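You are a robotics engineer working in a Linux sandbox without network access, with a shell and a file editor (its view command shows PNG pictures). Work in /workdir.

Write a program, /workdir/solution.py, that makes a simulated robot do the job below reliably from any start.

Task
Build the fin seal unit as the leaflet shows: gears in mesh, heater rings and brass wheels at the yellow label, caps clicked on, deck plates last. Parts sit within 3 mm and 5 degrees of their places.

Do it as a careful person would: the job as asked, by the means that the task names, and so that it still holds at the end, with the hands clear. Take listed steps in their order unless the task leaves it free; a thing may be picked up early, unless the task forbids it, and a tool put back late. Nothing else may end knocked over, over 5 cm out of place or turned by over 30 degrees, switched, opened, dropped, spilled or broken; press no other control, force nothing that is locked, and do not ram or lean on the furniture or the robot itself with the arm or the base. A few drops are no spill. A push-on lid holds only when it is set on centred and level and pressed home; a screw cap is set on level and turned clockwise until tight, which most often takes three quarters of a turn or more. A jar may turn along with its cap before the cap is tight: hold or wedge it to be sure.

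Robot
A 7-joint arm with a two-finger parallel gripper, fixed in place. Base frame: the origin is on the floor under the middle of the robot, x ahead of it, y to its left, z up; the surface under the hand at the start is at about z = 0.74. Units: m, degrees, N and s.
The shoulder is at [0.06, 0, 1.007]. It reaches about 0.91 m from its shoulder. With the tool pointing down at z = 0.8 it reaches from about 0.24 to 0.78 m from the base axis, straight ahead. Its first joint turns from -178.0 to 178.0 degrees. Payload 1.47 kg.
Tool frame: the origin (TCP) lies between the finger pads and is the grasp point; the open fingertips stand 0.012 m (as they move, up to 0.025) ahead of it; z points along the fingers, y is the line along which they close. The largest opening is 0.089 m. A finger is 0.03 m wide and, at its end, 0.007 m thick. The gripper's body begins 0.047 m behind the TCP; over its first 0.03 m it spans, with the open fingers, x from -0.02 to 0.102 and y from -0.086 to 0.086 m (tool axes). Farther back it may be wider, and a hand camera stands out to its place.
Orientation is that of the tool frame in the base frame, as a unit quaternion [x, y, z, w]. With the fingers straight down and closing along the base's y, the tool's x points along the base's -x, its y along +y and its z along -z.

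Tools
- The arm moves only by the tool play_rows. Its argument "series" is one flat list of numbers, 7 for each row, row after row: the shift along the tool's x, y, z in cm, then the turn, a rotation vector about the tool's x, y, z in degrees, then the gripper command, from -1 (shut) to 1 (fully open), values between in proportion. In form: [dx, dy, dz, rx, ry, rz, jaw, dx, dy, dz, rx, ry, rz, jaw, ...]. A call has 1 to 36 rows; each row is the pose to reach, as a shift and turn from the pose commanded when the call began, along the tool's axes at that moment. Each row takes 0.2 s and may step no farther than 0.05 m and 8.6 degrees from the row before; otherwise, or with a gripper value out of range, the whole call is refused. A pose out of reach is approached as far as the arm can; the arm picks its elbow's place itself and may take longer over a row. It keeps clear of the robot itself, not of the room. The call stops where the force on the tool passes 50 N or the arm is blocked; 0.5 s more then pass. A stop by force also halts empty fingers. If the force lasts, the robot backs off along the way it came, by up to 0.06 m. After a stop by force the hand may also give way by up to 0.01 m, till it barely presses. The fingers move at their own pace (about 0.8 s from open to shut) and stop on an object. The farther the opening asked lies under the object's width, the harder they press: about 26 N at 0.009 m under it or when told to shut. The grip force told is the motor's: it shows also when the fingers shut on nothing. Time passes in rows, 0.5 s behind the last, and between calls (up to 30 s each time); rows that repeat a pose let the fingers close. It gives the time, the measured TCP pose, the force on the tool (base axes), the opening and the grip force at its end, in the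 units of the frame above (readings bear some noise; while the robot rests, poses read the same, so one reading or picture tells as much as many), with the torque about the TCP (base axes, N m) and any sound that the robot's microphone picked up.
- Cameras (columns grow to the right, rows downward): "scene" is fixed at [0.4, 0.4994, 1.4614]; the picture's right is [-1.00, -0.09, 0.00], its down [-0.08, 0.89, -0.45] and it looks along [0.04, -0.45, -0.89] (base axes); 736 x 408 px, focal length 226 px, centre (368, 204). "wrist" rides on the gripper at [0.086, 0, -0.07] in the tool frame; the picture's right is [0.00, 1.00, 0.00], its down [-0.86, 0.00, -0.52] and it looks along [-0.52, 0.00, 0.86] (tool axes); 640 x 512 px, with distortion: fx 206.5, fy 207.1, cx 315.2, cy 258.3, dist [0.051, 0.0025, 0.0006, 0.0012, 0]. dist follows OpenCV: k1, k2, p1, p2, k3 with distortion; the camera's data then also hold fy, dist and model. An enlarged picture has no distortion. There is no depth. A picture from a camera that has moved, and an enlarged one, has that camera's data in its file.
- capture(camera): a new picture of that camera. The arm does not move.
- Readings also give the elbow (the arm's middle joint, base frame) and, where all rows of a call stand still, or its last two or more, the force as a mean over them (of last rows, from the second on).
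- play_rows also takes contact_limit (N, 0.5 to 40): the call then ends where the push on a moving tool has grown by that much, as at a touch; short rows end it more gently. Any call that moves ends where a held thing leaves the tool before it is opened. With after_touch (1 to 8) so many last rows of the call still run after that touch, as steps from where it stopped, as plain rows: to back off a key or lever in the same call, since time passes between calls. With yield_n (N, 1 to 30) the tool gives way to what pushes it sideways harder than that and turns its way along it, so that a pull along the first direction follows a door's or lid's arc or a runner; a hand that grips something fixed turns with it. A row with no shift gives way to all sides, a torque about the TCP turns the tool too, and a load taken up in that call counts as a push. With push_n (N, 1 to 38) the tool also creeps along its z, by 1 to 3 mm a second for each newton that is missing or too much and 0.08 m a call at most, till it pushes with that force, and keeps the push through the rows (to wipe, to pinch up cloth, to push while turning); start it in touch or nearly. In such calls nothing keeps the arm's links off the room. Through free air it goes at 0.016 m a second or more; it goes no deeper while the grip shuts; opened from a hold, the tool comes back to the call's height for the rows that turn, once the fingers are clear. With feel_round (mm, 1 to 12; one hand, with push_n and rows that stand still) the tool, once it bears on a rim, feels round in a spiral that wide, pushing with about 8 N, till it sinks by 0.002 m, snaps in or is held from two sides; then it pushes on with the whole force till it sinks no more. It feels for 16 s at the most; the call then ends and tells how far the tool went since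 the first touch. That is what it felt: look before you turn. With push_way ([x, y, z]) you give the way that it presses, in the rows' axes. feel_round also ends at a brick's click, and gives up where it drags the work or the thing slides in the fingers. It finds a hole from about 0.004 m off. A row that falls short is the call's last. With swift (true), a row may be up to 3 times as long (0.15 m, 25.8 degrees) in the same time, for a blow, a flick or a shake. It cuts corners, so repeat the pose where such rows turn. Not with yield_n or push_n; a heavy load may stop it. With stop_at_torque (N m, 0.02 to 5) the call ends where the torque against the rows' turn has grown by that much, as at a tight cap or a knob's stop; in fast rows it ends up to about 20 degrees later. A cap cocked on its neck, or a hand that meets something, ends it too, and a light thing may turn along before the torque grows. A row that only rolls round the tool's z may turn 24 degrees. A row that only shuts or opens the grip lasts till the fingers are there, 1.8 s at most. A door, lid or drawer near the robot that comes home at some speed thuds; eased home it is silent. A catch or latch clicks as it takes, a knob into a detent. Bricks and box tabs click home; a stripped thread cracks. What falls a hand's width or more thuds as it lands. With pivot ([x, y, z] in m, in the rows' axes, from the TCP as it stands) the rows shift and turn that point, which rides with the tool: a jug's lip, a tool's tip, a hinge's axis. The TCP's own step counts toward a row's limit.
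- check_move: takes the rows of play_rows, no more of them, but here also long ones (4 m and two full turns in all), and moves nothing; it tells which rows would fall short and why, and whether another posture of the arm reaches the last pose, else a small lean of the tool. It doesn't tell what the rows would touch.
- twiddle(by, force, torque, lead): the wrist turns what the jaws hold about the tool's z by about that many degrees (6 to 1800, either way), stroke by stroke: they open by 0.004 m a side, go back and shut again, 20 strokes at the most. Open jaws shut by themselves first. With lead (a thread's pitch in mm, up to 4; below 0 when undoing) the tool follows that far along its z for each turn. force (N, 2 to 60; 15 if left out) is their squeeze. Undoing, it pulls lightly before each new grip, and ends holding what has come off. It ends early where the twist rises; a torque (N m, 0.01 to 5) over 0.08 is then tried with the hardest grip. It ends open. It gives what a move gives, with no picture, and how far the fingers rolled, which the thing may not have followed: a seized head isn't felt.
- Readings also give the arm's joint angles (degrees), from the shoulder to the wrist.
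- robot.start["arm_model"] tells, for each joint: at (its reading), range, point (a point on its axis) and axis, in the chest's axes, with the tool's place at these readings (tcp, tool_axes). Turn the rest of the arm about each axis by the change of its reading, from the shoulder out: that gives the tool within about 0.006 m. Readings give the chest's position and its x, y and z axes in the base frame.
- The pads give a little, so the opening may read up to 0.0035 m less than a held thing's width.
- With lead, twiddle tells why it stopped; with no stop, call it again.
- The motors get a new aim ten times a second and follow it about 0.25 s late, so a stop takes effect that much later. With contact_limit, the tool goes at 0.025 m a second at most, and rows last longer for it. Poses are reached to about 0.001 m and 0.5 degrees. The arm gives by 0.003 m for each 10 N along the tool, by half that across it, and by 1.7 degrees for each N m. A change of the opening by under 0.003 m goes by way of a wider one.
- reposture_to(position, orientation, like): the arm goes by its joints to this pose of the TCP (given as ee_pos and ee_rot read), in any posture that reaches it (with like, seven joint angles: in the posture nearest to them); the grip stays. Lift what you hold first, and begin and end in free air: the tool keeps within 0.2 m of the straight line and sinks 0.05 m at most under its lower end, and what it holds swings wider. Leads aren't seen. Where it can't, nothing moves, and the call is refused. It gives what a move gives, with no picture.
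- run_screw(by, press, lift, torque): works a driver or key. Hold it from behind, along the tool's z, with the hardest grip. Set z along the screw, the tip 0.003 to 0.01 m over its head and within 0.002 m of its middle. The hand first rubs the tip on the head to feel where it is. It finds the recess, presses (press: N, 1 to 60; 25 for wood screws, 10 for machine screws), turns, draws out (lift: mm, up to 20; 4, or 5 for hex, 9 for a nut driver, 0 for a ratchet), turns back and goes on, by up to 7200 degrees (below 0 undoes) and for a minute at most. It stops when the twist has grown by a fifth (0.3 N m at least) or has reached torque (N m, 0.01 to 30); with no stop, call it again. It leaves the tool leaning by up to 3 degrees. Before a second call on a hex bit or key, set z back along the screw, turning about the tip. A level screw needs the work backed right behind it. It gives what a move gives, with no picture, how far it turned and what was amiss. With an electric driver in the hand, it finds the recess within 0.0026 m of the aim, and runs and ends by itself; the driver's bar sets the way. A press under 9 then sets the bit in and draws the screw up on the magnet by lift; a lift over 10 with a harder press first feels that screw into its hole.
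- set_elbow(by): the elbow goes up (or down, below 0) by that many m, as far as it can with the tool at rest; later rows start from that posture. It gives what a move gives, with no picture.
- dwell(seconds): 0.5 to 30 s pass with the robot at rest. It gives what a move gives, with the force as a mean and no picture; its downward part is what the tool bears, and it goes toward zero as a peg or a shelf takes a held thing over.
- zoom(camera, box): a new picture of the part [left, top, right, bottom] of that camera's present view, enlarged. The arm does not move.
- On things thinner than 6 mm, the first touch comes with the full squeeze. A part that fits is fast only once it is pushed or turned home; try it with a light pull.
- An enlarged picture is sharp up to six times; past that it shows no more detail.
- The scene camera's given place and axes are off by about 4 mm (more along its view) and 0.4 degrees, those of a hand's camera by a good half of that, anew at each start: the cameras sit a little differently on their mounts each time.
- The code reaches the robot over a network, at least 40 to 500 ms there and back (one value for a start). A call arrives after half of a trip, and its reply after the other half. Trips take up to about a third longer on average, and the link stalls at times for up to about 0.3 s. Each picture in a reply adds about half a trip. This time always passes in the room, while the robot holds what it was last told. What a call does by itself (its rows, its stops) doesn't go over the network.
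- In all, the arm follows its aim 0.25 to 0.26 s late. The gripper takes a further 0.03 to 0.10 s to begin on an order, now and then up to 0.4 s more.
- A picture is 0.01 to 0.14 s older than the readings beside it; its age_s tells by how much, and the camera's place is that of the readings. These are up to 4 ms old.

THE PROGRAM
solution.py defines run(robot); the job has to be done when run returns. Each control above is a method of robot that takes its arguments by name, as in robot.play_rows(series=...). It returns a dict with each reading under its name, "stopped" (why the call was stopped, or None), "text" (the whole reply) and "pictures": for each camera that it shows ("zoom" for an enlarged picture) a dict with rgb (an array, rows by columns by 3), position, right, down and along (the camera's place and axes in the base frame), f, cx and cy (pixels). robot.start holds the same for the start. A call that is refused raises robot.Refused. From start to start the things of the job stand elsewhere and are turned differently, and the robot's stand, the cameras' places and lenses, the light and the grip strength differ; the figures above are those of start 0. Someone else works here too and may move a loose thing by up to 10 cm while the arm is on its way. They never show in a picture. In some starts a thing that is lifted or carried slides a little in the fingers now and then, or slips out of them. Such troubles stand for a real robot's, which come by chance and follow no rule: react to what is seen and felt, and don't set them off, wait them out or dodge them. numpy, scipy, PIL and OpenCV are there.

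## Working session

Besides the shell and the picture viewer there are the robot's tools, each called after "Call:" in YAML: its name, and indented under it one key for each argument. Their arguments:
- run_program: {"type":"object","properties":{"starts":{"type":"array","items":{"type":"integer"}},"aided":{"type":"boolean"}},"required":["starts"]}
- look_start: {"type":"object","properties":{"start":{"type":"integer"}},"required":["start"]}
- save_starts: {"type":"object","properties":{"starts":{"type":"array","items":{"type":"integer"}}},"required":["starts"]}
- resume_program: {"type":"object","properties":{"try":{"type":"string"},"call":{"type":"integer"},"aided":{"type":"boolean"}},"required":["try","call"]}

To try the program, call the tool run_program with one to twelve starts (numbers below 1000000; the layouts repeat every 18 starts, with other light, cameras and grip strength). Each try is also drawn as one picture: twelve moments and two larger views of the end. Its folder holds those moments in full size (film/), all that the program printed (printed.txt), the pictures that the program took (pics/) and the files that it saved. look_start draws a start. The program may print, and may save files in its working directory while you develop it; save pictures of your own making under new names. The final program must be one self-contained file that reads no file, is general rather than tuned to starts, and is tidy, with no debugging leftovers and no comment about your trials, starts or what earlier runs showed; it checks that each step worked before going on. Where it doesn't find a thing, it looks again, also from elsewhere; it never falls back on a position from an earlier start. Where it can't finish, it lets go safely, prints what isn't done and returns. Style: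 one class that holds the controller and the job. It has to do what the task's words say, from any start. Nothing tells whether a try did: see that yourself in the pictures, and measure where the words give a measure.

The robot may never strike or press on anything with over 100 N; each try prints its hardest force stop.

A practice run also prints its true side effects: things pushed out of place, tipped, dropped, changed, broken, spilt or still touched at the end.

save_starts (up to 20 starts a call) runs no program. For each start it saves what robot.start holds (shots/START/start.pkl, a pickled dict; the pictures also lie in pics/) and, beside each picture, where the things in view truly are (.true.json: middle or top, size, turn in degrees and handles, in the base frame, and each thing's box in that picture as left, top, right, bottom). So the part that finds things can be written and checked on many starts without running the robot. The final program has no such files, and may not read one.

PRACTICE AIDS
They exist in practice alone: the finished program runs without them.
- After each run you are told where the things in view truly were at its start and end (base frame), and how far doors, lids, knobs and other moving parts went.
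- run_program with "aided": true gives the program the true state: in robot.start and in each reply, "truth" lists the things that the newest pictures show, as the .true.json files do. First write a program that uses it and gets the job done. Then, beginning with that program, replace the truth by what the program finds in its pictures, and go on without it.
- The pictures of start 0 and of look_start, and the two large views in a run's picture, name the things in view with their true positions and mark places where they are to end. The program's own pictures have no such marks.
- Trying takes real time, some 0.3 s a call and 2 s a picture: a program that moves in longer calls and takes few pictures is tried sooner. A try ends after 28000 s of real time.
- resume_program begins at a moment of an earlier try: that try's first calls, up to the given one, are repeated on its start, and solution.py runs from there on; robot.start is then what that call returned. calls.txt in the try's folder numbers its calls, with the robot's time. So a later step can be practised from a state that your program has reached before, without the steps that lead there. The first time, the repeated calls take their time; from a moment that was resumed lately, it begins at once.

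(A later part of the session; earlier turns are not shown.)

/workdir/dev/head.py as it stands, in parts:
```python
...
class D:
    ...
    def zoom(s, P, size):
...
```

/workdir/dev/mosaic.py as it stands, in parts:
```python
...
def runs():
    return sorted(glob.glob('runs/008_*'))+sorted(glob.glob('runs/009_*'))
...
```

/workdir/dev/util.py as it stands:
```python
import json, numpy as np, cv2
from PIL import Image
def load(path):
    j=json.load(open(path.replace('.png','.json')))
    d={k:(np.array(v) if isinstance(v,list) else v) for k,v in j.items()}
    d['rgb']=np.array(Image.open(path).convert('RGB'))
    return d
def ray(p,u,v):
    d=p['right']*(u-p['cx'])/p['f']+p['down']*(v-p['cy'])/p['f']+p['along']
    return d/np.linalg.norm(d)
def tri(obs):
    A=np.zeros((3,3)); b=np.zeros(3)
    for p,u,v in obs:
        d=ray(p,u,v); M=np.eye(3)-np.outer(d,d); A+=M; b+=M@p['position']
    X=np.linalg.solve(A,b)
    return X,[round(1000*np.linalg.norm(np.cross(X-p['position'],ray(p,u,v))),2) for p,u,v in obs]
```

```bash
cd /workdir; cat > dev/vis.py <<'E'
import math
from collections import namedtuple

import cv2
import numpy as np
from scipy.spatial.transform import Rotation

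MM = 1e-3
UP = np.array([0.0, 0.0, 1.0])

# radius: overall; height: overall; grip: width between the fingers; floor: height of what lies
# under the fingertips; band: radii of the face that tells the kind; teeth: count and root radius.
Kind = namedtuple("Kind", "radius height grip floor band teeth root", defaults=(0, 0.0))
KINDS = {
    "steel gear": Kind(27.1 * MM, 19 * MM, 22 * MM, 7.3 * MM, (8 * MM, 21 * MM), 20, 21.65 * MM),
    "idler": Kind(22.1 * MM, 19 * MM, 22 * MM, 7.3 * MM, (9 * MM, 16 * MM), 16, 16.75 * MM),
    "heater ring": Kind(17.5 * MM, 14 * MM, 35 * MM, 0.0, (8 * MM, 16.5 * MM)),
    "spacer": Kind(11 * MM, 14 * MM, 22 * MM, 0.0, (7.3 * MM, 10.2 * MM)),
    "brass wheel": Kind(24.5 * MM, 13 * MM, 49 * MM, 0.0, (9 * MM, 23 * MM)),
    "green wheel": Kind(24.5 * MM, 13 * MM, 49 * MM, 0.0, (19.5 * MM, 23.5 * MM)),
    "cap": Kind(11 * MM, 13.5 * MM, 22 * MM, 0.0, (0.0, 9.5 * MM)),
}


class V:
    def __init__(self):
        self.table = 0.74
        self.mount = np.zeros(6)
        self.tone = np.array([0.11, 0.2])

    @staticmethod
    def ramp(x, zero, one):
        return np.clip((x - zero) / (one - zero), 0, 1).astype(np.float32)

    def prepare(self, picture):
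        axes = np.array([picture["right"], picture["down"], picture["along"]], float)
        u, _, vt = np.linalg.svd(axes)
        rgb = np.asarray(picture["rgb"], np.float32)
        log = cv2.GaussianBlur(np.log(rgb + 20), (0, 0), 0.9)
        gx, gy = (cv2.Sobel(log, cv2.CV_32F, dx, 1 - dx) / 8 for dx in (1, 0))
        return {"rgb": cv2.GaussianBlur(rgb, (0, 0), 0.7), "axes": u @ vt, "f": picture["f"],
                "position": np.array(picture["position"], float),
                "centre": np.array([picture["cx"], picture["cy"]]) - 0.5,
                "edges": np.dstack([(gx * gx).mean(2), (gx * gy).mean(2), (gy * gy).mean(2)])}

    def project(self, view, points, mount=None):
        mount = self.mount if mount is None else mount
        seen = (points - view["position"]) @ view["axes"].T - mount[3:]
        seen = seen @ Rotation.from_rotvec(mount[:3]).as_matrix().T
        return view["f"] * seen[..., :2] / np.maximum(seen[..., 2:], 1e-3) + view["centre"]

    def top_view(self, view, xs, ys, z):
        grid = np.dstack([*np.meshgrid(xs, ys), np.full((len(ys), len(xs)), z)])
        uv = self.project(view, grid).astype(np.float32)
        rows, cols = view["rgb"].shape[:2]
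        seen = (uv[..., 0] > 1) & (uv[..., 0] < cols - 2) & (uv[..., 1] > 1) & (uv[..., 1] < rows - 2)
        return cv2.remap(view["rgb"], np.clip(uv, -9, 2000), None, cv2.INTER_LINEAR), seen

    def colours(self, rgb, seen, step):
        log = np.log(rgb + 8)
        hue = np.dstack([log[..., 0] - log[..., 1], log[..., 1] - log[..., 2]])
        tone = self.tone
        for spread in (0.09, 0.04):
            plain = seen & (np.abs(hue - tone).max(2) < spread) & (rgb[..., 1] > 35)
            if plain.sum() > 0.05 * seen.sum():
                tone = np.median(hue[plain], axis=0)
        red, yellow = hue[..., 0] - tone[0], hue[..., 1] - tone[1]
        plain = plain.astype(np.float32)
        window = (int(0.07 / step) | 1,) * 2
        usual = np.median(rgb[..., 1][plain > 0]) if plain.any() else 120.0
        light = (rgb[..., 1] * (cv2.blur(plain, window) + 0.02)
                 / (cv2.blur(plain * rgb[..., 1], window) + 0.02 * usual))
        ramp = self.ramp
        dull = ramp(abs(red + 0.04), 0.2, 0.14) * ramp(yellow, -0.45, -0.35) * ramp(yellow, 0.2, 0.1)
        glare = ramp(light, 1.3, 1.5)
        pale = np.maximum(ramp(yellow, -0.04, -0.09), glare) * dull
        tan = ramp(abs(red), 0.08, 0.05) * ramp(abs(yellow), 0.09, 0.055)
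        maps = {
            "table": tan * (1 - glare),
            "pale": pale * ramp(light, 0.45, 0.65),
            "red": ramp(red, 0.3, 0.5),
            "yellow": ramp(yellow, 0.25, 0.5) * ramp(red, -0.25, -0.15),
            "steel gear": pale * ramp(light, 1.0, 0.8),
            "idler": tan * ramp(light, 0.75, 1.0),
            "heater ring": pale * ramp(light, 0.8, 1.1),
            "spacer": pale,
            "green wheel": ramp(red, -0.12, -0.3) * ramp(yellow, -0.25, -0.1),
            "cap": ramp(yellow, -0.4, -0.6),
            "light": np.log(light + 0.05),
        }
        maps["brass wheel"] = np.maximum(maps["yellow"], 0.9 * glare)
        return {name: (m * seen).astype(np.float32) for name, m in maps.items()}

    @staticmethod
    def ring_mean(image, inner, outer, step, waves=0):
        n = int(outer / step) + 1
        x, y = np.meshgrid(np.arange(-n, n + 1) * step, np.arange(-n, n + 1) * step)
        r = np.hypot(x, y)
        ring = np.clip(np.minimum(r - inner, outer - r) / step + 0.5, 0, 1)
        ring = ring / ring.sum() * np.exp(1j * waves * np.arctan2(y, x))
        mean = cv2.filter2D(image, -1, ring.real.astype(np.float32), borderType=cv2.BORDER_CONSTANT)
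        if waves:
            mean = np.hypot(mean, cv2.filter2D(image, -1, ring.imag.astype(np.float32),
                                               borderType=cv2.BORDER_CONSTANT))
        return mean

    def round_parts(self, view, centre, half):
        step, level = 1 * MM, self.table + 11 * MM
        span = np.arange(-half, half, step)
        xs, ys = centre[0] + span, centre[1] + span
        rgb, seen = self.top_view(view, xs, ys, level)
        maps = self.colours(rgb, seen, step)
        found = []
        for name, kind in KINDS.items():
            rim = kind.radius + 2 * MM, kind.radius + 7 * MM
            inside = self.ring_mean(maps[name], *kind.band, step)
            around = self.ring_mean(maps["table"], *rim, step)
            score = inside * (0.4 + 0.6 * around) * self.ramp(around, 0.15, 0.45)
            if kind.teeth:
                teeth = self.ring_mean(maps["light"], kind.root + MM, kind.radius - MM, step, kind.teeth)
                score *= self.ramp(teeth, 0.02, 0.09) if name == "idler" else 0.7 + 0.3 * self.ramp(teeth, 0.0, 0.15)
                score += 0.2*teeth*(score>0.3)
            if name in ("spacer", "heater ring"):
                hole = self.ring_mean(maps["light"], 0.0, 4.5 * MM, step)
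                face = self.ring_mean(maps["light"], *kind.band, step)
                score *= 0.6 + 0.4 * self.ramp(face - hole, -0.1, 0.4)
            score = cv2.GaussianBlur(score, (0, 0), 0.7)
            peaks = (score == cv2.dilate(score, np.ones((9, 9)))) & (score > 0.3)
            for row, col in np.argwhere(peaks):
                found.append({"name": name, "score": float(score[row, col]),
                              "xy": np.array([xs[col], ys[row]])})
        kept = []
        for part in sorted(found, key=lambda p: -p["score"] - 5 * KINDS[p["name"]].radius):
            if all(np.linalg.norm(part["xy"] - other["xy"])
                   > 0.85 * (KINDS[part["name"]].radius + KINDS[other["name"]].radius) for other in kept):
                kept.append(part)
        return kept
E
cat > dev/e1.py <<'E'
import sys,glob,time; sys.path.insert(0,'dev')
from vis import *
from util import *
from mosaic import runs
NM={'steel gear':'steel gear','nylon idler gear':'idler','plain spacer':'spacer','heater ring':'heater ring','brass sealing wheel':'brass wheel','green pulling wheel':'green wheel','shaft cap':'cap'}
tp={};fp=[];t0=time.time();miss=[]
for k,r in enumerate(runs()):
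    T=json.load(open(r+'/truth.json')); v=V()
    allt=[(NM[o['name']],np.array(o['centre'][:2])) for L in T for o in L if o['name'] in NM]
    got=set()
    for i,f in enumerate(sorted(glob.glob(r+'/pics/*zoom.png'))):
        w=v.prepare(load(f))
        F=v.round_parts(w,w['position'][:2],0.42)
        for p in F:
            d=min([np.linalg.norm(p['xy']-c) for n,c in allt if n==p['name']]+[9])
            rng=np.linalg.norm(p['xy']-w['position'][:2])
            if d<0.012 or p['name']=='cap': tp.setdefault(p['name'],[]).append((p['score'],d*1000,rng))
            else: fp.append((k,i,p['name'],round(p['score'],2),np.round(p['xy'],3),round(rng,2),round(d,3)))
        for o in T[i+1]:
            if o['name'] in NM:
                c=np.array(o['centre']); uv=v.project(w,c); rng=np.linalg.norm(c[:2]-w['position'][:2])
                if 40<uv[0]<600 and 40<uv[1]<472 and rng<0.36 and not any(np.linalg.norm(p['xy']-c[:2])<0.012 and p['name']==NM[o['name']] for p in F): miss.append((k,i,o['name'],c[:2],round(rng,2)))
np.set_printoptions(precision=2,suppress=True)
for n,s in tp.items(): s=np.array(s); print(n,len(s),np.percentile(s[:,0],[0,5,25,50,95]),np.percentile(s[:,1],[50,95,100]))
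print('FP');[print(x) for x in fp]; print('MISS');[print(x) for x in miss]; print(time.time()-t0)
E
python3 dev/e1.py
```

```text
heater ring 60 [0.5  0.66 0.87 0.92 1.  ] [ 2.32  6.26 10.12]
brass wheel 68 [0.31 0.56 0.86 0.9  0.98] [ 2.65  6.63 10.2 ]
green wheel 86 [0.32 0.43 0.78 0.88 0.96] [2.94 5.46 8.41]
cap 118 [0.37 0.65 0.78 0.84 0.93] [9000. 9000. 9000.]
idler 30 [0.41 0.56 0.82 0.87 0.97] [2.54 4.94 6.41]
steel gear 170 [0.47 0.69 0.8  0.85 0.99] [ 3.93  8.44 10.27]
spacer 60 [0.36 0.76 0.98 0.99 0.99] [2.6  4.54 8.73]
FP
(0, 0, 'steel gear', 0.36, array([ 0.32, -0.09]), np.float64(0.28), np.float64(0.401))
(0, 0, 'spacer', 0.41, array([ 0.33, -0.16]), np.float64(0.24), np.float64(0.549))
(0, 0, 'spacer', 0.4, array([ 0.32, -0.14]), np.float64(0.25), np.float64(0.525))
(0, 0, 'spacer', 0.39, array([ 0.33, -0.18]), np.float64(0.23), np.float64(0.57))
(0, 0, 'steel gear', 0.3, array([ 0.61, -0.54]), np.float64(0.29), np.float64(0.84))
(0, 0, 'spacer', 0.37, array([ 0.33, -0.21]), np.float64(0.22), np.float64(0.601))
(0, 0, 'spacer', 0.36, array([ 0.45, -0.54]), np.float64(0.29), np.float64(0.922))
(0, 0, 'spacer', 0.36, array([ 0.42, -0.54]), np.float64(0.3), np.float64(0.921))
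(0, 0, 'spacer', 0.35, array([ 0.67, -0.54]), np.float64(0.3), np.float64(0.963))
(0, 0, 'spacer', 0.35, array([ 0.33, -0.24]), np.float64(0.22), np.float64(0.63))
(0, 0, 'spacer', 0.34, array([ 0.69, -0.54]), np.float64(0.31), np.float64(0.97))
(0, 0, 'spacer', 0.33, array([ 0.57, -0.54]), np.float64(0.28), np.float64(0.94))
(0, 0, 'spacer', 0.32, array([ 0.33, -0.43]), np.float64(0.27), np.float64(0.815))
(0, 0, 'spacer', 0.32, array([ 0.53, -0.54]), np.float64(0.28), np.float64(0.932))
(0, 0, 'spacer', 0.31, array([ 0.5 , -0.54]), np.float64(0.28), np.float64(0.928))
(0, 0, 'spacer', 0.31, array([ 0.33, -0.32]), np.float64(0.22), np.float64(0.706))
(0, 0, 'spacer', 0.3, array([ 0.33, -0.34]), np.float64(0.23), np.float64(0.73))
(0, 1, 'brass wheel', 0.65, array([0.47, 0.  ]), np.float64(0.14), np.float64(0.171))
(0, 1, 'heater ring', 0.63, array([0.4 , 0.01]), np.float64(0.21), np.float64(0.277))
(0, 1, 'brass wheel', 0.43, array([ 0.79, -0.14]), np.float64(0.21), np.float64(0.192))
(0, 1, 'spacer', 0.42, array([ 0.33, -0.01]), np.float64(0.28), np.float64(0.394))
(0, 1, 'spacer', 0.42, array([ 0.33, -0.03]), np.float64(0.28), np.float64(0.421))
(0, 1, 'spacer', 0.41, array([0.33, 0.02]), np.float64(0.28), np.float64(0.371))
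(0, 1, 'brass wheel', 0.34, array([0.46, 0.08]), np.float64(0.19), np.float64(0.24))
(0, 1, 'spacer', 0.4, array([ 0.78, -0.05]), np.float64(0.18), np.float64(0.591))
(0, 1, 'spacer', 0.39, array([ 0.33, -0.05]), np.float64(0.28), np.float64(0.441))
(0, 1, 'brass wheel', 0.33, array([ 0.84, -0.17]), np.float64(0.27), np.float64(0.243))
(0, 1, 'steel gear', 0.31, array([ 0.33, -0.09]), np.float64(0.29), np.float64(0.395))
(0, 1, 'brass wheel', 0.32, array([0.5 , 0.04]), np.float64(0.14), np.float64(0.186))
(0, 1, 'spacer', 0.36, array([ 0.78, -0.03]), np.float64(0.18), np.float64(0.575))
(0, 1, 'spacer', 0.35, array([0.43, 0.01]), np.float64(0.18), np.float64(0.378))
(0, 1, 'heater ring', 0.32, array([0.78, 0.01]), np.float64(0.18), np.float64(0.268))
(0, 1, 'heater ring', 0.31, array([0.43, 0.05]), np.float64(0.2), np.float64(0.29))
(0, 1, 'heater ring', 0.31, array([0.5 , 0.08]), np.float64(0.16), np.float64(0.286))
(0, 1, 'heater ring', 0.3, array([0.42, 0.1 ]), np.float64(0.23), np.float64(0.338))
(0, 1, 'spacer', 0.31, array([ 0.33, -0.15]), np.float64(0.3), np.float64(0.535))
(0, 1, 'spacer', 0.31, array([ 0.33, -0.29]), np.float64(0.37), np.float64(0.673))
(0, 1, 'spacer', 0.31, array([0.42, 0.07]), np.float64(0.21), np.float64(0.314))
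(0, 1, 'spacer', 0.31, array([ 0.33, -0.18]), np.float64(0.31), np.float64(0.567))
(0, 2, 'brass wheel', 0.65, array([0.48, 0.2 ]), np.float64(0.09), np.float64(0.334))
(0, 2, 'brass wheel', 0.59, array([0.41, 0.02]), np.float64(0.23), np.float64(0.213))
(0, 2, 'heater ring', 0.63, array([0.37, 0.21]), np.float64(0.2), np.float64(0.46))
(0, 2, 'brass wheel', 0.58, array([0.48, 0.01]), np.float64(0.2), np.float64(0.174))
(0, 2, 'brass wheel', 0.44, array([ 0.4 , -0.18]), np.float64(0.4), np.float64(0.013))
(0, 2, 'brass wheel', 0.43, array([0.4 , 0.07]), np.float64(0.2), np.float64(0.266))
(0, 2, 'brass wheel', 0.41, array([0.39, 0.17]), np.float64(0.18), np.float64(0.359))
(0, 2, 'spacer', 0.47, array([0.79, 0.25]), np.float64(0.23), np.float64(0.429))
(0, 2, 'spacer', 0.44, array([0.33, 0.09]), np.float64(0.26), np.float64(0.297))
(0, 2, 'spacer', 0.43, array([ 0.6 , -0.04]), np.float64(0.23), np.float64(0.477))
(0, 2, 'spacer', 0.42, array([0.43, 0.28]), np.float64(0.16), np.float64(0.122))
(0, 2, 'brass wheel', 0.35, array([0.48, 0.11]), np.float64(0.12), np.float64(0.254))
(0, 2, 'brass wheel', 0.34, array([0.46, 0.15]), np.float64(0.12), np.float64(0.299))
(0, 2, 'steel gear', 0.33, array([0.32, 0.14]), np.float64(0.25), np.float64(0.169))
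(0, 2, 'steel gear', 0.32, array([0.32, 0.05]), np.float64(0.28), np.float64(0.257))
(0, 2, 'spacer', 0.4, array([0.84, 0.14]), np.float64(0.28), np.float64(0.522))
(0, 2, 'spacer', 0.4, array([ 0.65, -0.04]), np.float64(0.24), np.float64(0.503))
(0, 2, 'brass wheel', 0.33, array([0.5 , 0.07]), np.float64(0.14), np.float64(0.211))
(0, 2, 'brass wheel', 0.32, array([0.41, 0.12]), np.float64(0.17), np.float64(0.299))
(0, 2, 'heater ring', 0.32, array([0.5 , 0.17]), np.float64(0.07), np.float64(0.37))
(0, 2, 'spacer', 0.35, array([ 0.67, -0.04]), np.float64(0.25), np.float64(0.515))
(0, 2, 'heater ring', 0.31, array([0.66, 0.23]), np.float64(0.1), np.float64(0.414))
(0, 2, 'heater ring', 0.31, array([0.5 , 0.14]), np.float64(0.08), np.float64(0.337))
(0, 2, 'spacer', 0.33, array([ 0.57, -0.04]), np.float64(0.23), np.float64(0.466))
(0, 2, 'spacer', 0.33, array([0.43, 0.05]), np.float64(0.19), np.float64(0.334))
(0, 2, 'spacer', 0.33, array([0.4 , 0.23]), np.float64(0.17), np.float64(0.159))
(0, 2, 'spacer', 0.33, array([ 0.5 , -0.01]), np.float64(0.21), np.float64(0.414))
(0, 2, 'spacer', 0.32, array([0.41, 0.15]), np.float64(0.16), np.float64(0.237))
(0, 2, 'spacer', 0.32, array([0.33, 0.19]), np.float64(0.24), np.float64(0.199))
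(0, 2, 'spacer', 0.31, array([ 0.33, -0.14]), np.float64(0.4), np.float64(0.526))
(0, 2, 'spacer', 0.31, array([0.4, 0.2]), np.float64(0.17), np.float64(0.186))
(0, 2, 'spacer', 0.31, array([ 0.78, -0.03]), np.float64(0.3), np.float64(0.577))
(0, 2, 'spacer', 0.31, array([ 0.33, -0.04]), np.float64(0.33), np.float64(0.428))
(0, 2, 'spacer', 0.3, array([0.33, 0.25]), np.float64(0.25), np.float64(0.145))
(0, 2, 'spacer', 0.3, array([0.5 , 0.04]), np.float64(0.16), np.float64(0.371))
(0, 2, 'spacer', 0.3, array([0.33, 0.21]), np.float64(0.24), np.float64(0.179))
(0, 3, 'brass wheel', 0.61, array([0.38, 0.21]), np.float64(0.18), np.float64(0.394))
(0, 3, 'brass wheel', 0.61, array([0.47, 0.2 ]), np.float64(0.18), np.float64(0.337))
(0, 3, 'heater ring', 0.54, array([0.47, 0.  ]), np.float64(0.38), np.float64(0.228))
(0, 3, 'heater ring', 0.53, array([0.4 , 0.02]), np.float64(0.36), np.float64(0.283))
(0, 3, 'brass wheel', 0.47, array([0.8 , 0.24]), np.float64(0.37), np.float64(0.404))
(0, 3, 'brass wheel', 0.34, array([0.46, 0.11]), np.float64(0.27), np.float64(0.267))
(0, 3, 'brass wheel', 0.34, array([0.46, 0.16]), np.float64(0.22), np.float64(0.31))
(0, 3, 'brass wheel', 0.34, array([0.42, 0.09]), np.float64(0.29), np.float64(0.275))
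(0, 3, 'brass wheel', 0.34, array([0.5 , 0.15]), np.float64(0.23), np.float64(0.284))
(0, 3, 'brass wheel', 0.34, array([0.41, 0.15]), np.float64(0.23), np.float64(0.329))
(0, 3, 'spacer', 0.39, array([0.33, 0.28]), np.float64(0.17), np.float64(0.121))
(0, 3, 'steel gear', 0.31, array([0.32, 0.23]), np.float64(0.2), np.float64(0.088))
(0, 3, 'spacer', 0.38, array([0.43, 0.01]), np.float64(0.37), np.float64(0.383))
(0, 3, 'spacer', 0.38, array([0.33, 0.2 ]), np.float64(0.22), np.float64(0.192))
(0, 3, 'spacer', 0.37, array([0.69, 0.18]), np.float64(0.31), np.float64(0.375))
(0, 3, 'spacer', 0.34, array([0.83, 0.26]), np.float64(0.39), np.float64(0.472))
(0, 3, 'spacer', 0.32, array([0.33, 0.34]), np.float64(0.14), np.float64(0.071))
(0, 3, 'spacer', 0.31, array([ 0.33, -0.01]), np.float64(0.41), np.float64(0.403))
(0, 3, 'spacer', 0.31, array([0.33, 0.37]), np.float64(0.13), np.float64(0.055))
(0, 3, 'spacer', 0.31, array([0.33, 0.41]), np.float64(0.14), np.float64(0.057))
(0, 3, 'spacer', 0.3, array([0.33, 0.17]), np.float64(0.25), np.float64(0.225))
(0, 3, 'spacer', 0.3, array([0.41, 0.2 ]), np.float64(0.19), np.float64(0.188))
(0, 4, 'heater ring', 0.56, array([0.37, 0.22]), np.float64(0.3), np.float64(0.467))
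(0, 4, 'heater ring', 0.49, array([0.46, 0.21]), np.float64(0.36), np.float64(0.415))
(0, 4, 'spacer', 0.41, array([0.39, 0.23]), np.float64(0.3), np.float64(0.154))
(0, 4, 'steel gear', 0.31, array([0.31, 0.12]), np.float64(0.39), np.float64(0.19))
(0, 4, 'spacer', 0.39, array([0.54, 0.32]), np.float64(0.33), np.float64(0.17))
(0, 4, 'steel gear', 0.3, array([0.32, 0.19]), np.float64(0.32), np.float64(0.13))
(0, 4, 'spacer', 0.35, array([0.32, 0.4 ]), np.float64(0.12), np.float64(0.064))
(0, 4, 'spacer', 0.34, array([0.32, 0.42]), np.float64(0.1), np.float64(0.074))
(0, 4, 'spacer', 0.34, array([0.32, 0.37]), np.float64(0.15), np.float64(0.065))
(0, 4, 'spacer', 0.34, array([0.32, 0.45]), np.float64(0.08), np.float64(0.088))
(0, 4, 'spacer', 0.34, array([0.32, 0.59]), np.float64(0.1), np.float64(0.205))
(0, 4, 'spacer', 0.34, array([0.32, 0.33]), np.float64(0.18), np.float64(0.08))
(0, 4, 'spacer', 0.32, array([0.6 , 0.41]), np.float64(0.35), np.float64(0.223))
(0, 4, 'spacer', 0.32, array([0.32, 0.27]), np.float64(0.24), np.float64(0.128))
(0, 4, 'spacer', 0.32, array([0.32, 0.61]), np.float64(0.11), np.float64(0.201))
(0, 4, 'spacer', 0.32, array([0.32, 0.24]), np.float64(0.27), np.float64(0.158))
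(0, 4, 'spacer', 0.31, array([0.32, 0.55]), np.float64(0.07), np.float64(0.18))
(0, 4, 'spacer', 0.31, array([0.32, 0.65]), np.float64(0.15), np.float64(0.198))
(0, 4, 'spacer', 0.31, array([0.32, 0.3 ]), np.float64(0.21), np.float64(0.102))
(0, 4, 'spacer', 0.31, array([0.32, 0.67]), np.float64(0.17), np.float64(0.201))
(0, 4, 'spacer', 0.3, array([0.32, 0.5 ]), np.float64(0.05), np.float64(0.128))
(1, 0, 'heater ring', 0.66, array([ 0.38, -0.16]), np.float64(0.23), np.float64(0.296))
(1, 0, 'spacer', 0.4, array([ 0.32, -0.26]), np.float64(0.18), np.float64(0.599))
(1, 0, 'steel gear', 0.31, array([ 0.32, -0.3 ]), np.float64(0.15), np.float64(0.469))
(1, 0, 'steel gear', 0.3, array([ 0.32, -0.18]), np.float64(0.24), np.float64(0.361))
(1, 0, 'spacer', 0.38, array([ 0.32, -0.23]), np.float64(0.2), np.float64(0.58))
(1, 0, 'steel gear', 0.3, array([ 0.32, -0.34]), np.float64(0.14), np.float64(0.515))
(1, 0, 'steel gear', 0.3, array([ 0.38, -0.69]), np.float64(0.32), np.float64(0.844))
(1, 0, 'steel gear', 0.3, array([ 0.44, -0.69]), np.float64(0.31), np.float64(0.831))
(1, 0, 'spacer', 0.35, array([ 0.41, -0.17]), np.float64(0.22), np.float64(0.477))
(1, 0, 'spacer', 0.34, array([ 0.32, -0.56]), np.float64(0.22), np.float64(0.855))
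(1, 0, 'spacer', 0.33, array([ 0.53, -0.69]), np.float64(0.31), np.float64(0.905))
(1, 0, 'spacer', 0.33, array([ 0.49, -0.69]), np.float64(0.31), np.float64(0.913))
(1, 0, 'spacer', 0.32, array([ 0.32, -0.15]), np.float64(0.27), np.float64(0.52))
(1, 0, 'spacer', 0.3, array([ 0.33, -0.51]), np.float64(0.18), np.float64(0.812))
(1, 0, 'spacer', 0.3, array([ 0.33, -0.44]), np.float64(0.14), np.float64(0.751))
(1, 1, 'brass wheel', 0.68, array([ 0.39, -0.15]), np.float64(0.19), np.float64(0.17))
(1, 1, 'brass wheel', 0.64, array([ 0.47, -0.15]), np.float64(0.11), np.float64(0.178))
(1, 1, 'steel gear', 0.41, array([ 0.31, -0.1 ]), np.float64(0.28), np.float64(0.291))
(1, 1, 'spacer', 0.44, array([ 0.32, -0.07]), np.float64(0.28), np.float64(0.474))
(1, 1, 'brass wheel', 0.34, array([ 0.46, -0.07]), np.float64(0.17), np.float64(0.249))
(1, 1, 'brass wheel', 0.34, array([ 0.4, -0.1]), np.float64(0.19), np.float64(0.214))
(1, 1, 'steel gear', 0.32, array([ 0.32, -0.17]), np.float64(0.25), np.float64(0.344))
(1, 1, 'brass wheel', 0.32, array([ 0.49, -0.09]), np.float64(0.13), np.float64(0.242))
(1, 1, 'heater ring', 0.3, array([ 0.41, -0.06]), np.float64(0.21), np.float64(0.398))
(1, 1, 'heater ring', 0.3, array([ 0.41, -0.02]), np.float64(0.24), np.float64(0.439))
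(1, 1, 'heater ring', 0.3, array([ 0.5 , -0.03]), np.float64(0.17), np.float64(0.436))
(1, 1, 'spacer', 0.32, array([ 0.33, -0.34]), np.float64(0.29), np.float64(0.659))
(1, 1, 'spacer', 0.31, array([ 0.33, -0.38]), np.float64(0.31), np.float64(0.695))
(1, 1, 'spacer', 0.31, array([ 0.33, -0.36]), np.float64(0.3), np.float64(0.678))
(1, 1, 'spacer', 0.31, array([ 0.33, -0.32]), np.float64(0.28), np.float64(0.643))
(1, 1, 'spacer', 0.31, array([ 0.33, -0.4 ]), np.float64(0.32), np.float64(0.712))
(1, 1, 'spacer', 0.31, array([ 0.33, -0.23]), np.float64(0.25), np.float64(0.574))
(1, 1, 'spacer', 0.3, array([ 0.33, -0.29]), np.float64(0.27), np.float64(0.621))
(1, 2, 'brass wheel', 0.63, array([ 0.39, -0.15]), np.float64(0.29), np.float64(0.173))
(1, 2, 'heater ring', 0.66, array([ 0.47, -0.15]), np.float64(0.23), np.float64(0.313))
(1, 2, 'brass wheel', 0.63, array([0.38, 0.04]), np.float64(0.22), np.float64(0.36))
(1, 2, 'heater ring', 0.66, array([0.47, 0.05]), np.float64(0.14), np.float64(0.511))
(1, 2, 'brass wheel', 0.55, array([ 0.39, -0.09]), np.float64(0.25), np.float64(0.228))
(1, 2, 'brass wheel', 0.54, array([ 0.38, -0.01]), np.float64(0.23), np.float64(0.313))
(1, 2, 'idler', 0.44, array([0.44, 0.11]), np.float64(0.18), np.float64(0.276))
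(1, 2, 'spacer', 0.48, array([ 0.57, -0.2 ]), np.float64(0.24), np.float64(0.424))
(1, 2, 'steel gear', 0.38, array([ 0.31, -0.01]), np.float64(0.3), np.float64(0.206))
(1, 2, 'spacer', 0.46, array([ 0.62, -0.2 ]), np.float64(0.24), np.float64(0.41))
(1, 2, 'spacer', 0.43, array([0.33, 0.04]), np.float64(0.28), np.float64(0.405))
(1, 2, 'brass wheel', 0.35, array([ 0.46, -0.06]), np.float64(0.18), np.float64(0.261))
(1, 2, 'brass wheel', 0.35, array([ 0.46, -0.12]), np.float64(0.21), np.float64(0.207))
(1, 2, 'brass wheel', 0.35, array([ 0.46, -0.01]), np.float64(0.16), np.float64(0.315))
(1, 2, 'spacer', 0.41, array([ 0.82, -0.21]), np.float64(0.32), np.float64(0.426))
(1, 2, 'brass wheel', 0.35, array([ 0.37, -0.05]), np.float64(0.25), np.float64(0.269))
(1, 2, 'heater ring', 0.36, array([ 0.5 , -0.16]), np.float64(0.22), np.float64(0.318))
(1, 2, 'brass wheel', 0.31, array([ 0.92, -0.27]), np.float64(0.44), np.float64(0.355))
(1, 2, 'spacer', 0.37, array([0.33, 0.07]), np.float64(0.28), np.float64(0.377))
(1, 2, 'heater ring', 0.34, array([0.5 , 0.05]), np.float64(0.11), np.float64(0.519))
(1, 2, 'brass wheel', 0.3, array([ 0.5 , -0.08]), np.float64(0.16), np.float64(0.253))
(1, 2, 'spacer', 0.34, array([ 0.41, -0.05]), np.float64(0.22), np.float64(0.392))
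(1, 2, 'heater ring', 0.31, array([0.5, 0. ]), np.float64(0.11), np.float64(0.47))
(1, 2, 'spacer', 0.34, array([ 0.41, -0.16]), np.float64(0.28), np.float64(0.471))
< truncated lines 184-1802 >
....32, -0.1 ]), np.float64(0.28), np.float64(0.179))
(16, 1, 'steel gear', 0.37, array([ 0.31, -0.16]), np.float64(0.25), np.float64(0.235))
(16, 1, 'brass wheel', 0.38, array([ 0.48, -0.11]), np.float64(0.17), np.float64(0.293))
(16, 1, 'brass wheel', 0.37, array([ 0.48, -0.16]), np.float64(0.12), np.float64(0.242))
(16, 1, 'brass wheel', 0.34, array([ 0.41, -0.19]), np.float64(0.15), np.float64(0.208))
(16, 1, 'steel gear', 0.31, array([ 0.32, -0.21]), np.float64(0.22), np.float64(0.277))
(16, 1, 'spacer', 0.35, array([ 0.33, -0.52]), np.float64(0.33), np.float64(0.669))
(16, 1, 'heater ring', 0.31, array([ 0.41, -0.14]), np.float64(0.17), np.float64(0.374))
(16, 1, 'heater ring', 0.31, array([ 0.51, -0.19]), np.float64(0.08), np.float64(0.321))
(16, 1, 'heater ring', 0.3, array([ 0.42, -0.08]), np.float64(0.22), np.float64(0.436))
(16, 1, 'heater ring', 0.3, array([ 0.42, -0.11]), np.float64(0.2), np.float64(0.407))
(16, 1, 'spacer', 0.33, array([ 0.33, -0.25]), np.float64(0.21), np.float64(0.481))
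(16, 1, 'spacer', 0.32, array([ 0.42, -0.04]), np.float64(0.26), np.float64(0.314))
(16, 1, 'spacer', 0.31, array([ 0.33, -0.43]), np.float64(0.27), np.float64(0.602))
(16, 1, 'spacer', 0.31, array([ 0.33, -0.41]), np.float64(0.26), np.float64(0.588))
(16, 1, 'spacer', 0.3, array([ 0.33, -0.49]), np.float64(0.31), np.float64(0.643))
(16, 1, 'spacer', 0.3, array([ 0.33, -0.39]), np.float64(0.25), np.float64(0.573))
(16, 1, 'spacer', 0.3, array([ 0.33, -0.47]), np.float64(0.29), np.float64(0.627))
(16, 2, 'brass wheel', 0.65, array([ 0.39, -0.04]), np.float64(0.21), np.float64(0.355))
(16, 2, 'heater ring', 0.66, array([ 0.47, -0.03]), np.float64(0.13), np.float64(0.477))
(16, 2, 'brass wheel', 0.62, array([ 0.39, -0.23]), np.float64(0.29), np.float64(0.169))
(16, 2, 'heater ring', 0.65, array([ 0.48, -0.24]), np.float64(0.23), np.float64(0.273))
(16, 2, 'brass wheel', 0.54, array([ 0.39, -0.19]), np.float64(0.26), np.float64(0.212))
(16, 2, 'brass wheel', 0.49, array([ 0.48, -0.19]), np.float64(0.19), np.float64(0.216))
(16, 2, 'brass wheel', 0.48, array([ 0.39, -0.13]), np.float64(0.23), np.float64(0.269))
(16, 2, 'brass wheel', 0.48, array([ 0.39, -0.09]), np.float64(0.21), np.float64(0.31))
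(16, 2, 'brass wheel', 0.45, array([ 0.48, -0.13]), np.float64(0.15), np.float64(0.275))
(16, 2, 'spacer', 0.47, array([ 0.59, -0.28]), np.float64(0.24), np.float64(0.329))
(16, 2, 'spacer', 0.46, array([ 0.32, -0.06]), np.float64(0.28), np.float64(0.411))
(16, 2, 'spacer', 0.44, array([ 0.32, -0.01]), np.float64(0.28), np.float64(0.397))
(16, 2, 'spacer', 0.44, array([0.32, 0.01]), np.float64(0.29), np.float64(0.391))
(16, 2, 'spacer', 0.43, array([ 0.65, -0.28]), np.float64(0.24), np.float64(0.308))
(16, 2, 'spacer', 0.43, array([ 0.81, -0.27]), np.float64(0.3), np.float64(0.291))
(16, 2, 'brass wheel', 0.35, array([ 0.46, -0.07]), np.float64(0.15), np.float64(0.325))
(16, 2, 'heater ring', 0.36, array([ 0.51, -0.24]), np.float64(0.22), np.float64(0.267))
(16, 2, 'brass wheel', 0.32, array([ 0.5 , -0.09]), np.float64(0.11), np.float64(0.317))
(16, 2, 'heater ring', 0.33, array([ 0.5 , -0.03]), np.float64(0.1), np.float64(0.478))
(16, 2, 'spacer', 0.34, array([ 0.42, -0.07]), np.float64(0.19), np.float64(0.322))
(16, 2, 'spacer', 0.34, array([ 0.33, -0.08]), np.float64(0.28), np.float64(0.413))
(16, 2, 'spacer', 0.34, array([ 0.67, -0.28]), np.float64(0.24), np.float64(0.302))
(16, 2, 'spacer', 0.33, array([ 0.41, -0.26]), np.float64(0.28), np.float64(0.419))
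(16, 2, 'spacer', 0.33, array([ 0.41, -0.16]), np.float64(0.22), np.float64(0.362))
(16, 2, 'spacer', 0.32, array([ 0.33, -0.26]), np.float64(0.34), np.float64(0.484))
(16, 2, 'spacer', 0.32, array([ 0.41, -0.21]), np.float64(0.25), np.float64(0.391))
(16, 2, 'spacer', 0.32, array([ 0.57, -0.29]), np.float64(0.24), np.float64(0.341))
(16, 2, 'spacer', 0.31, array([ 0.33, -0.22]), np.float64(0.33), np.float64(0.467))
(16, 2, 'spacer', 0.31, array([ 0.33, -0.29]), np.float64(0.37), np.float64(0.503))
(16, 2, 'spacer', 0.3, array([ 0.33, -0.12]), np.float64(0.28), np.float64(0.423))
(16, 2, 'spacer', 0.3, array([ 0.33, -0.15]), np.float64(0.29), np.float64(0.434))
(16, 2, 'spacer', 0.3, array([ 0.33, -0.19]), np.float64(0.31), np.float64(0.449))
(16, 2, 'spacer', 0.3, array([ 0.33, -0.31]), np.float64(0.38), np.float64(0.517))
(16, 3, 'brass wheel', 0.65, array([ 0.48, -0.04]), np.float64(0.24), np.float64(0.363))
(16, 3, 'brass wheel', 0.65, array([ 0.39, -0.04]), np.float64(0.29), np.float64(0.358))
(16, 3, 'brass wheel', 0.47, array([0.81, 0.13]), np.float64(0.24), np.float64(0.639))
(16, 3, 'spacer', 0.53, array([0.32, 0.06]), np.float64(0.28), np.float64(0.383))
(16, 3, 'spacer', 0.47, array([0.32, 0.09]), np.float64(0.27), np.float64(0.38))
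(16, 3, 'steel gear', 0.36, array([0.32, 0.14]), np.float64(0.26), np.float64(0.119))
(16, 3, 'brass wheel', 0.34, array([ 0.5 , -0.08]), np.float64(0.27), np.float64(0.323))
(16, 3, 'idler', 0.34, array([0.47, 0.03]), np.float64(0.19), np.float64(0.175))
(16, 3, 'heater ring', 0.31, array([ 0.51, -0.14]), np.float64(0.33), np.float64(0.371))
(16, 3, 'spacer', 0.33, array([ 0.42, -0.09]), np.float64(0.31), np.float64(0.33))
(16, 3, 'spacer', 0.33, array([ 0.42, -0.06]), np.float64(0.29), np.float64(0.322))
(16, 3, 'spacer', 0.32, array([ 0.33, -0.15]), np.float64(0.41), np.float64(0.435))
(16, 3, 'spacer', 0.32, array([ 0.33, -0.12]), np.float64(0.39), np.float64(0.425))
(16, 3, 'spacer', 0.32, array([ 0.33, -0.18]), np.float64(0.44), np.float64(0.448))
(16, 3, 'spacer', 0.31, array([ 0.33, -0.1 ]), np.float64(0.38), np.float64(0.418))
(16, 3, 'spacer', 0.31, array([0.33, 0.18]), np.float64(0.25), np.float64(0.383))
(16, 3, 'spacer', 0.31, array([0.83, 0.15]), np.float64(0.26), np.float64(0.137))
(16, 3, 'spacer', 0.31, array([ 0.41, -0.13]), np.float64(0.35), np.float64(0.345))
(16, 3, 'spacer', 0.31, array([ 0.41, -0.16]), np.float64(0.38), np.float64(0.363))
(16, 3, 'spacer', 0.3, array([ 0.33, -0.08]), np.float64(0.36), np.float64(0.414))
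(16, 4, 'heater ring', 0.47, array([ 0.39, -0.03]), np.float64(0.41), np.float64(0.486))
(16, 4, 'idler', 0.43, array([0.4 , 0.08]), np.float64(0.3), np.float64(0.241))
(16, 4, 'idler', 0.37, array([0.46, 0.08]), np.float64(0.3), np.float64(0.187))
(16, 4, 'spacer', 0.42, array([ 0.46, -0.02]), np.float64(0.4), np.float64(0.27))
(16, 4, 'steel gear', 0.32, array([0.32, 0.2 ]), np.float64(0.22), np.float64(0.128))
(16, 4, 'steel gear', 0.32, array([0.32, 0.31]), np.float64(0.16), np.float64(0.194))
(16, 4, 'steel gear', 0.31, array([0.32, 0.25]), np.float64(0.19), np.float64(0.15))
(16, 4, 'spacer', 0.38, array([0.66, 0.49]), np.float64(0.23), np.float64(0.386))
(16, 4, 'spacer', 0.38, array([0.68, 0.49]), np.float64(0.25), np.float64(0.384))
(16, 4, 'spacer', 0.38, array([0.56, 0.49]), np.float64(0.16), np.float64(0.409))
(16, 4, 'idler', 0.32, array([0.56, 0.15]), np.float64(0.24), np.float64(0.138))
(16, 4, 'spacer', 0.36, array([0.62, 0.49]), np.float64(0.2), np.float64(0.392))
(16, 4, 'spacer', 0.34, array([0.59, 0.49]), np.float64(0.18), np.float64(0.399))
(16, 4, 'spacer', 0.32, array([0.53, 0.49]), np.float64(0.14), np.float64(0.42))
(16, 4, 'spacer', 0.31, array([ 0.32, -0.01]), np.float64(0.41), np.float64(0.397))
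(16, 4, 'spacer', 0.31, array([0.5 , 0.49]), np.float64(0.12), np.float64(0.434))
(16, 4, 'spacer', 0.31, array([0.32, 0.35]), np.float64(0.14), np.float64(0.45))
(16, 4, 'spacer', 0.31, array([0.43, 0.49]), np.float64(0.12), np.float64(0.469))
(16, 4, 'spacer', 0.31, array([0.46, 0.49]), np.float64(0.12), np.float64(0.454))
(16, 4, 'spacer', 0.3, array([0.32, 0.16]), np.float64(0.25), np.float64(0.382))
(16, 4, 'spacer', 0.3, array([0.32, 0.02]), np.float64(0.38), np.float64(0.389))
(16, 4, 'spacer', 0.3, array([0.32, 0.38]), np.float64(0.14), np.float64(0.464))
(16, 4, 'spacer', 0.3, array([0.32, 0.04]), np.float64(0.36), np.float64(0.384))
(17, 0, 'heater ring', 0.65, array([ 0.38, -0.19]), np.float64(0.25), np.float64(0.347))
(17, 0, 'steel gear', 0.31, array([ 0.32, -0.34]), np.float64(0.12), np.float64(0.466))
(17, 0, 'steel gear', 0.3, array([ 0.32, -0.23]), np.float64(0.22), np.float64(0.36))
(17, 0, 'steel gear', 0.3, array([ 0.32, -0.29]), np.float64(0.17), np.float64(0.412))
(17, 0, 'spacer', 0.36, array([ 0.39, -0.73]), np.float64(0.29), np.float64(0.991))
(17, 0, 'spacer', 0.33, array([ 0.32, -0.62]), np.float64(0.18), np.float64(0.877))
(17, 0, 'spacer', 0.32, array([ 0.42, -0.73]), np.float64(0.29), np.float64(0.992))
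(17, 0, 'spacer', 0.32, array([ 0.32, -0.19]), np.float64(0.26), np.float64(0.451))
(17, 0, 'spacer', 0.32, array([ 0.36, -0.73]), np.float64(0.29), np.float64(0.991))
(17, 0, 'spacer', 0.31, array([ 0.32, -0.67]), np.float64(0.23), np.float64(0.925))
(17, 0, 'spacer', 0.31, array([ 0.32, -0.39]), np.float64(0.08), np.float64(0.646))
(17, 0, 'spacer', 0.3, array([ 0.32, -0.58]), np.float64(0.14), np.float64(0.834))
(17, 0, 'spacer', 0.3, array([ 0.32, -0.51]), np.float64(0.09), np.float64(0.77))
(17, 1, 'brass wheel', 0.63, array([ 0.51, -0.19]), np.float64(0.09), np.float64(0.199))
(17, 1, 'heater ring', 0.65, array([ 0.38, -0.19]), np.float64(0.18), np.float64(0.35))
(17, 1, 'steel gear', 0.4, array([ 0.32, -0.1 ]), np.float64(0.27), np.float64(0.233))
(17, 1, 'brass wheel', 0.35, array([ 0.51, -0.13]), np.float64(0.14), np.float64(0.255))
(17, 1, 'steel gear', 0.34, array([ 0.32, -0.16]), np.float64(0.24), np.float64(0.288))
(17, 1, 'steel gear', 0.31, array([ 0.33, -0.22]), np.float64(0.22), np.float64(0.342))
(17, 1, 'heater ring', 0.32, array([ 0.41, -0.18]), np.float64(0.15), np.float64(0.345))
(17, 1, 'spacer', 0.35, array([ 0.33, -0.51]), np.float64(0.31), np.float64(0.765))
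(17, 1, 'heater ring', 0.3, array([ 0.41, -0.09]), np.float64(0.22), np.float64(0.435))
(17, 1, 'heater ring', 0.3, array([ 0.41, -0.13]), np.float64(0.19), np.float64(0.395))
(17, 1, 'spacer', 0.33, array([ 0.33, -0.25]), np.float64(0.21), np.float64(0.511))
(17, 1, 'spacer', 0.31, array([ 0.33, -0.42]), np.float64(0.25), np.float64(0.679))
(17, 2, 'brass wheel', 0.65, array([0.51, 0.  ]), np.float64(0.11), np.float64(0.391))
(17, 2, 'brass wheel', 0.64, array([ 0.38, -0.18]), np.float64(0.25), np.float64(0.233))
(17, 2, 'heater ring', 0.64, array([ 0.5 , -0.19]), np.float64(0.17), np.float64(0.321))
(17, 2, 'heater ring', 0.62, array([0.37, 0.02]), np.float64(0.25), np.float64(0.55))
(17, 2, 'brass wheel', 0.57, array([ 0.38, -0.04]), np.float64(0.23), np.float64(0.369))
(17, 2, 'brass wheel', 0.53, array([ 0.38, -0.11]), np.float64(0.23), np.float64(0.304))
(17, 2, 'brass wheel', 0.43, array([ 0.51, -0.04]), np.float64(0.1), np.float64(0.349))
(17, 2, 'brass wheel', 0.42, array([ 0.51, -0.15]), np.float64(0.13), np.float64(0.238))
(17, 2, 'brass wheel', 0.42, array([ 0.51, -0.1 ]), np.float64(0.11), np.float64(0.288))
(17, 2, 'spacer', 0.48, array([0.33, 0.01]), np.float64(0.28), np.float64(0.256))
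(17, 2, 'spacer', 0.44, array([ 0.33, -0.03]), np.float64(0.28), np.float64(0.295))
(17, 2, 'spacer', 0.42, array([ 0.65, -0.31]), np.float64(0.25), np.float64(0.583))
(17, 2, 'spacer', 0.42, array([ 0.81, -0.28]), np.float64(0.31), np.float64(0.581))
(17, 2, 'spacer', 0.4, array([ 0.33, -0.06]), np.float64(0.27), np.float64(0.324))
(17, 2, 'spacer', 0.39, array([ 0.7 , -0.31]), np.float64(0.27), np.float64(0.589))
(17, 2, 'heater ring', 0.34, array([ 0.53, -0.2 ]), np.float64(0.16), np.float64(0.317))
(17, 2, 'heater ring', 0.31, array([ 0.53, -0.07]), np.float64(0.07), np.float64(0.444))
(17, 2, 'heater ring', 0.31, array([ 0.74, -0.05]), np.float64(0.13), np.float64(0.5))
(17, 2, 'spacer', 0.33, array([ 0.41, -0.12]), np.float64(0.21), np.float64(0.383))
(17, 2, 'spacer', 0.33, array([ 0.33, -0.09]), np.float64(0.28), np.float64(0.35))
(17, 2, 'spacer', 0.32, array([ 0.72, -0.32]), np.float64(0.28), np.float64(0.594))
(17, 2, 'spacer', 0.32, array([ 0.4 , -0.09]), np.float64(0.2), np.float64(0.344))
(17, 2, 'spacer', 0.31, array([ 0.33, -0.24]), np.float64(0.33), np.float64(0.501))
(17, 2, 'spacer', 0.31, array([ 0.41, -0.15]), np.float64(0.22), np.float64(0.407))
(17, 2, 'spacer', 0.31, array([ 0.54, -0.02]), np.float64(0.08), np.float64(0.313))
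(17, 2, 'spacer', 0.31, array([ 0.33, -0.29]), np.float64(0.36), np.float64(0.548))
(17, 2, 'spacer', 0.31, array([ 0.33, -0.21]), np.float64(0.31), np.float64(0.472))
(17, 2, 'spacer', 0.3, array([ 0.33, -0.17]), np.float64(0.29), np.float64(0.424))
(17, 3, 'brass wheel', 0.67, array([0.37, 0.02]), np.float64(0.26), np.float64(0.428))
(17, 3, 'brass wheel', 0.66, array([0.51, 0.01]), np.float64(0.18), np.float64(0.394))
(17, 3, 'brass wheel', 0.56, array([ 0.38, -0.04]), np.float64(0.29), np.float64(0.371))
(17, 3, 'heater ring', 0.53, array([ 0.38, -0.18]), np.float64(0.4), np.float64(0.358))
(17, 3, 'brass wheel', 0.43, array([0.79, 0.11]), np.float64(0.22), np.float64(0.547))
(17, 3, 'steel gear', 0.37, array([0.32, 0.06]), np.float64(0.28), np.float64(0.104))
(17, 3, 'steel gear', 0.35, array([0.32, 0.14]), np.float64(0.26), np.float64(0.09))
(17, 3, 'brass wheel', 0.34, array([ 0.53, -0.12]), np.float64(0.29), np.float64(0.27))
(17, 3, 'brass wheel', 0.34, array([ 0.53, -0.07]), np.float64(0.24), np.float64(0.321))
(17, 3, 'spacer', 0.32, array([0.84, 0.12]), np.float64(0.27), np.float64(0.247))
(17, 3, 'spacer', 0.32, array([ 0.74, -0.11]), np.float64(0.32), np.float64(0.393))
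(17, 3, 'spacer', 0.32, array([0.33, 0.18]), np.float64(0.25), np.float64(0.09))
(17, 3, 'spacer', 0.31, array([ 0.33, -0.12]), np.float64(0.38), np.float64(0.378))
(17, 3, 'spacer', 0.31, array([ 0.33, -0.16]), np.float64(0.41), np.float64(0.418))
(17, 3, 'spacer', 0.3, array([ 0.33, -0.09]), np.float64(0.36), np.float64(0.349))
(17, 3, 'spacer', 0.3, array([ 0.33, -0.18]), np.float64(0.43), np.float64(0.438))
(17, 3, 'spacer', 0.3, array([ 0.4 , -0.01]), np.float64(0.25), np.float64(0.263))
(17, 4, 'heater ring', 0.62, array([0.37, 0.03]), np.float64(0.35), np.float64(0.559))
(17, 4, 'heater ring', 0.53, array([0.5 , 0.02]), np.float64(0.35), np.float64(0.533))
(17, 4, 'steel gear', 0.34, array([0.32, 0.22]), np.float64(0.2), np.float64(0.128))
(17, 4, 'spacer', 0.4, array([0.53, 0.02]), np.float64(0.34), np.float64(0.277))
(17, 4, 'steel gear', 0.32, array([0.32, 0.31]), np.float64(0.15), np.float64(0.138))
(17, 4, 'spacer', 0.39, array([0.32, 0.26]), np.float64(0.18), np.float64(0.051))
(17, 4, 'spacer', 0.36, array([0.33, 0.19]), np.float64(0.22), np.float64(0.086))
(17, 4, 'spacer', 0.34, array([0.56, 0.54]), np.float64(0.2), np.float64(0.276))
(17, 4, 'spacer', 0.32, array([0.61, 0.54]), np.float64(0.23), np.float64(0.265))
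(17, 4, 'spacer', 0.31, array([0.33, 0.16]), np.float64(0.25), np.float64(0.112))
(17, 4, 'spacer', 0.3, array([0.33, 0.36]), np.float64(0.14), np.float64(0.116))
(17, 4, 'spacer', 0.3, array([ 0.32, -0.02]), np.float64(0.41), np.float64(0.282))
MISS
254.50628471374512
```

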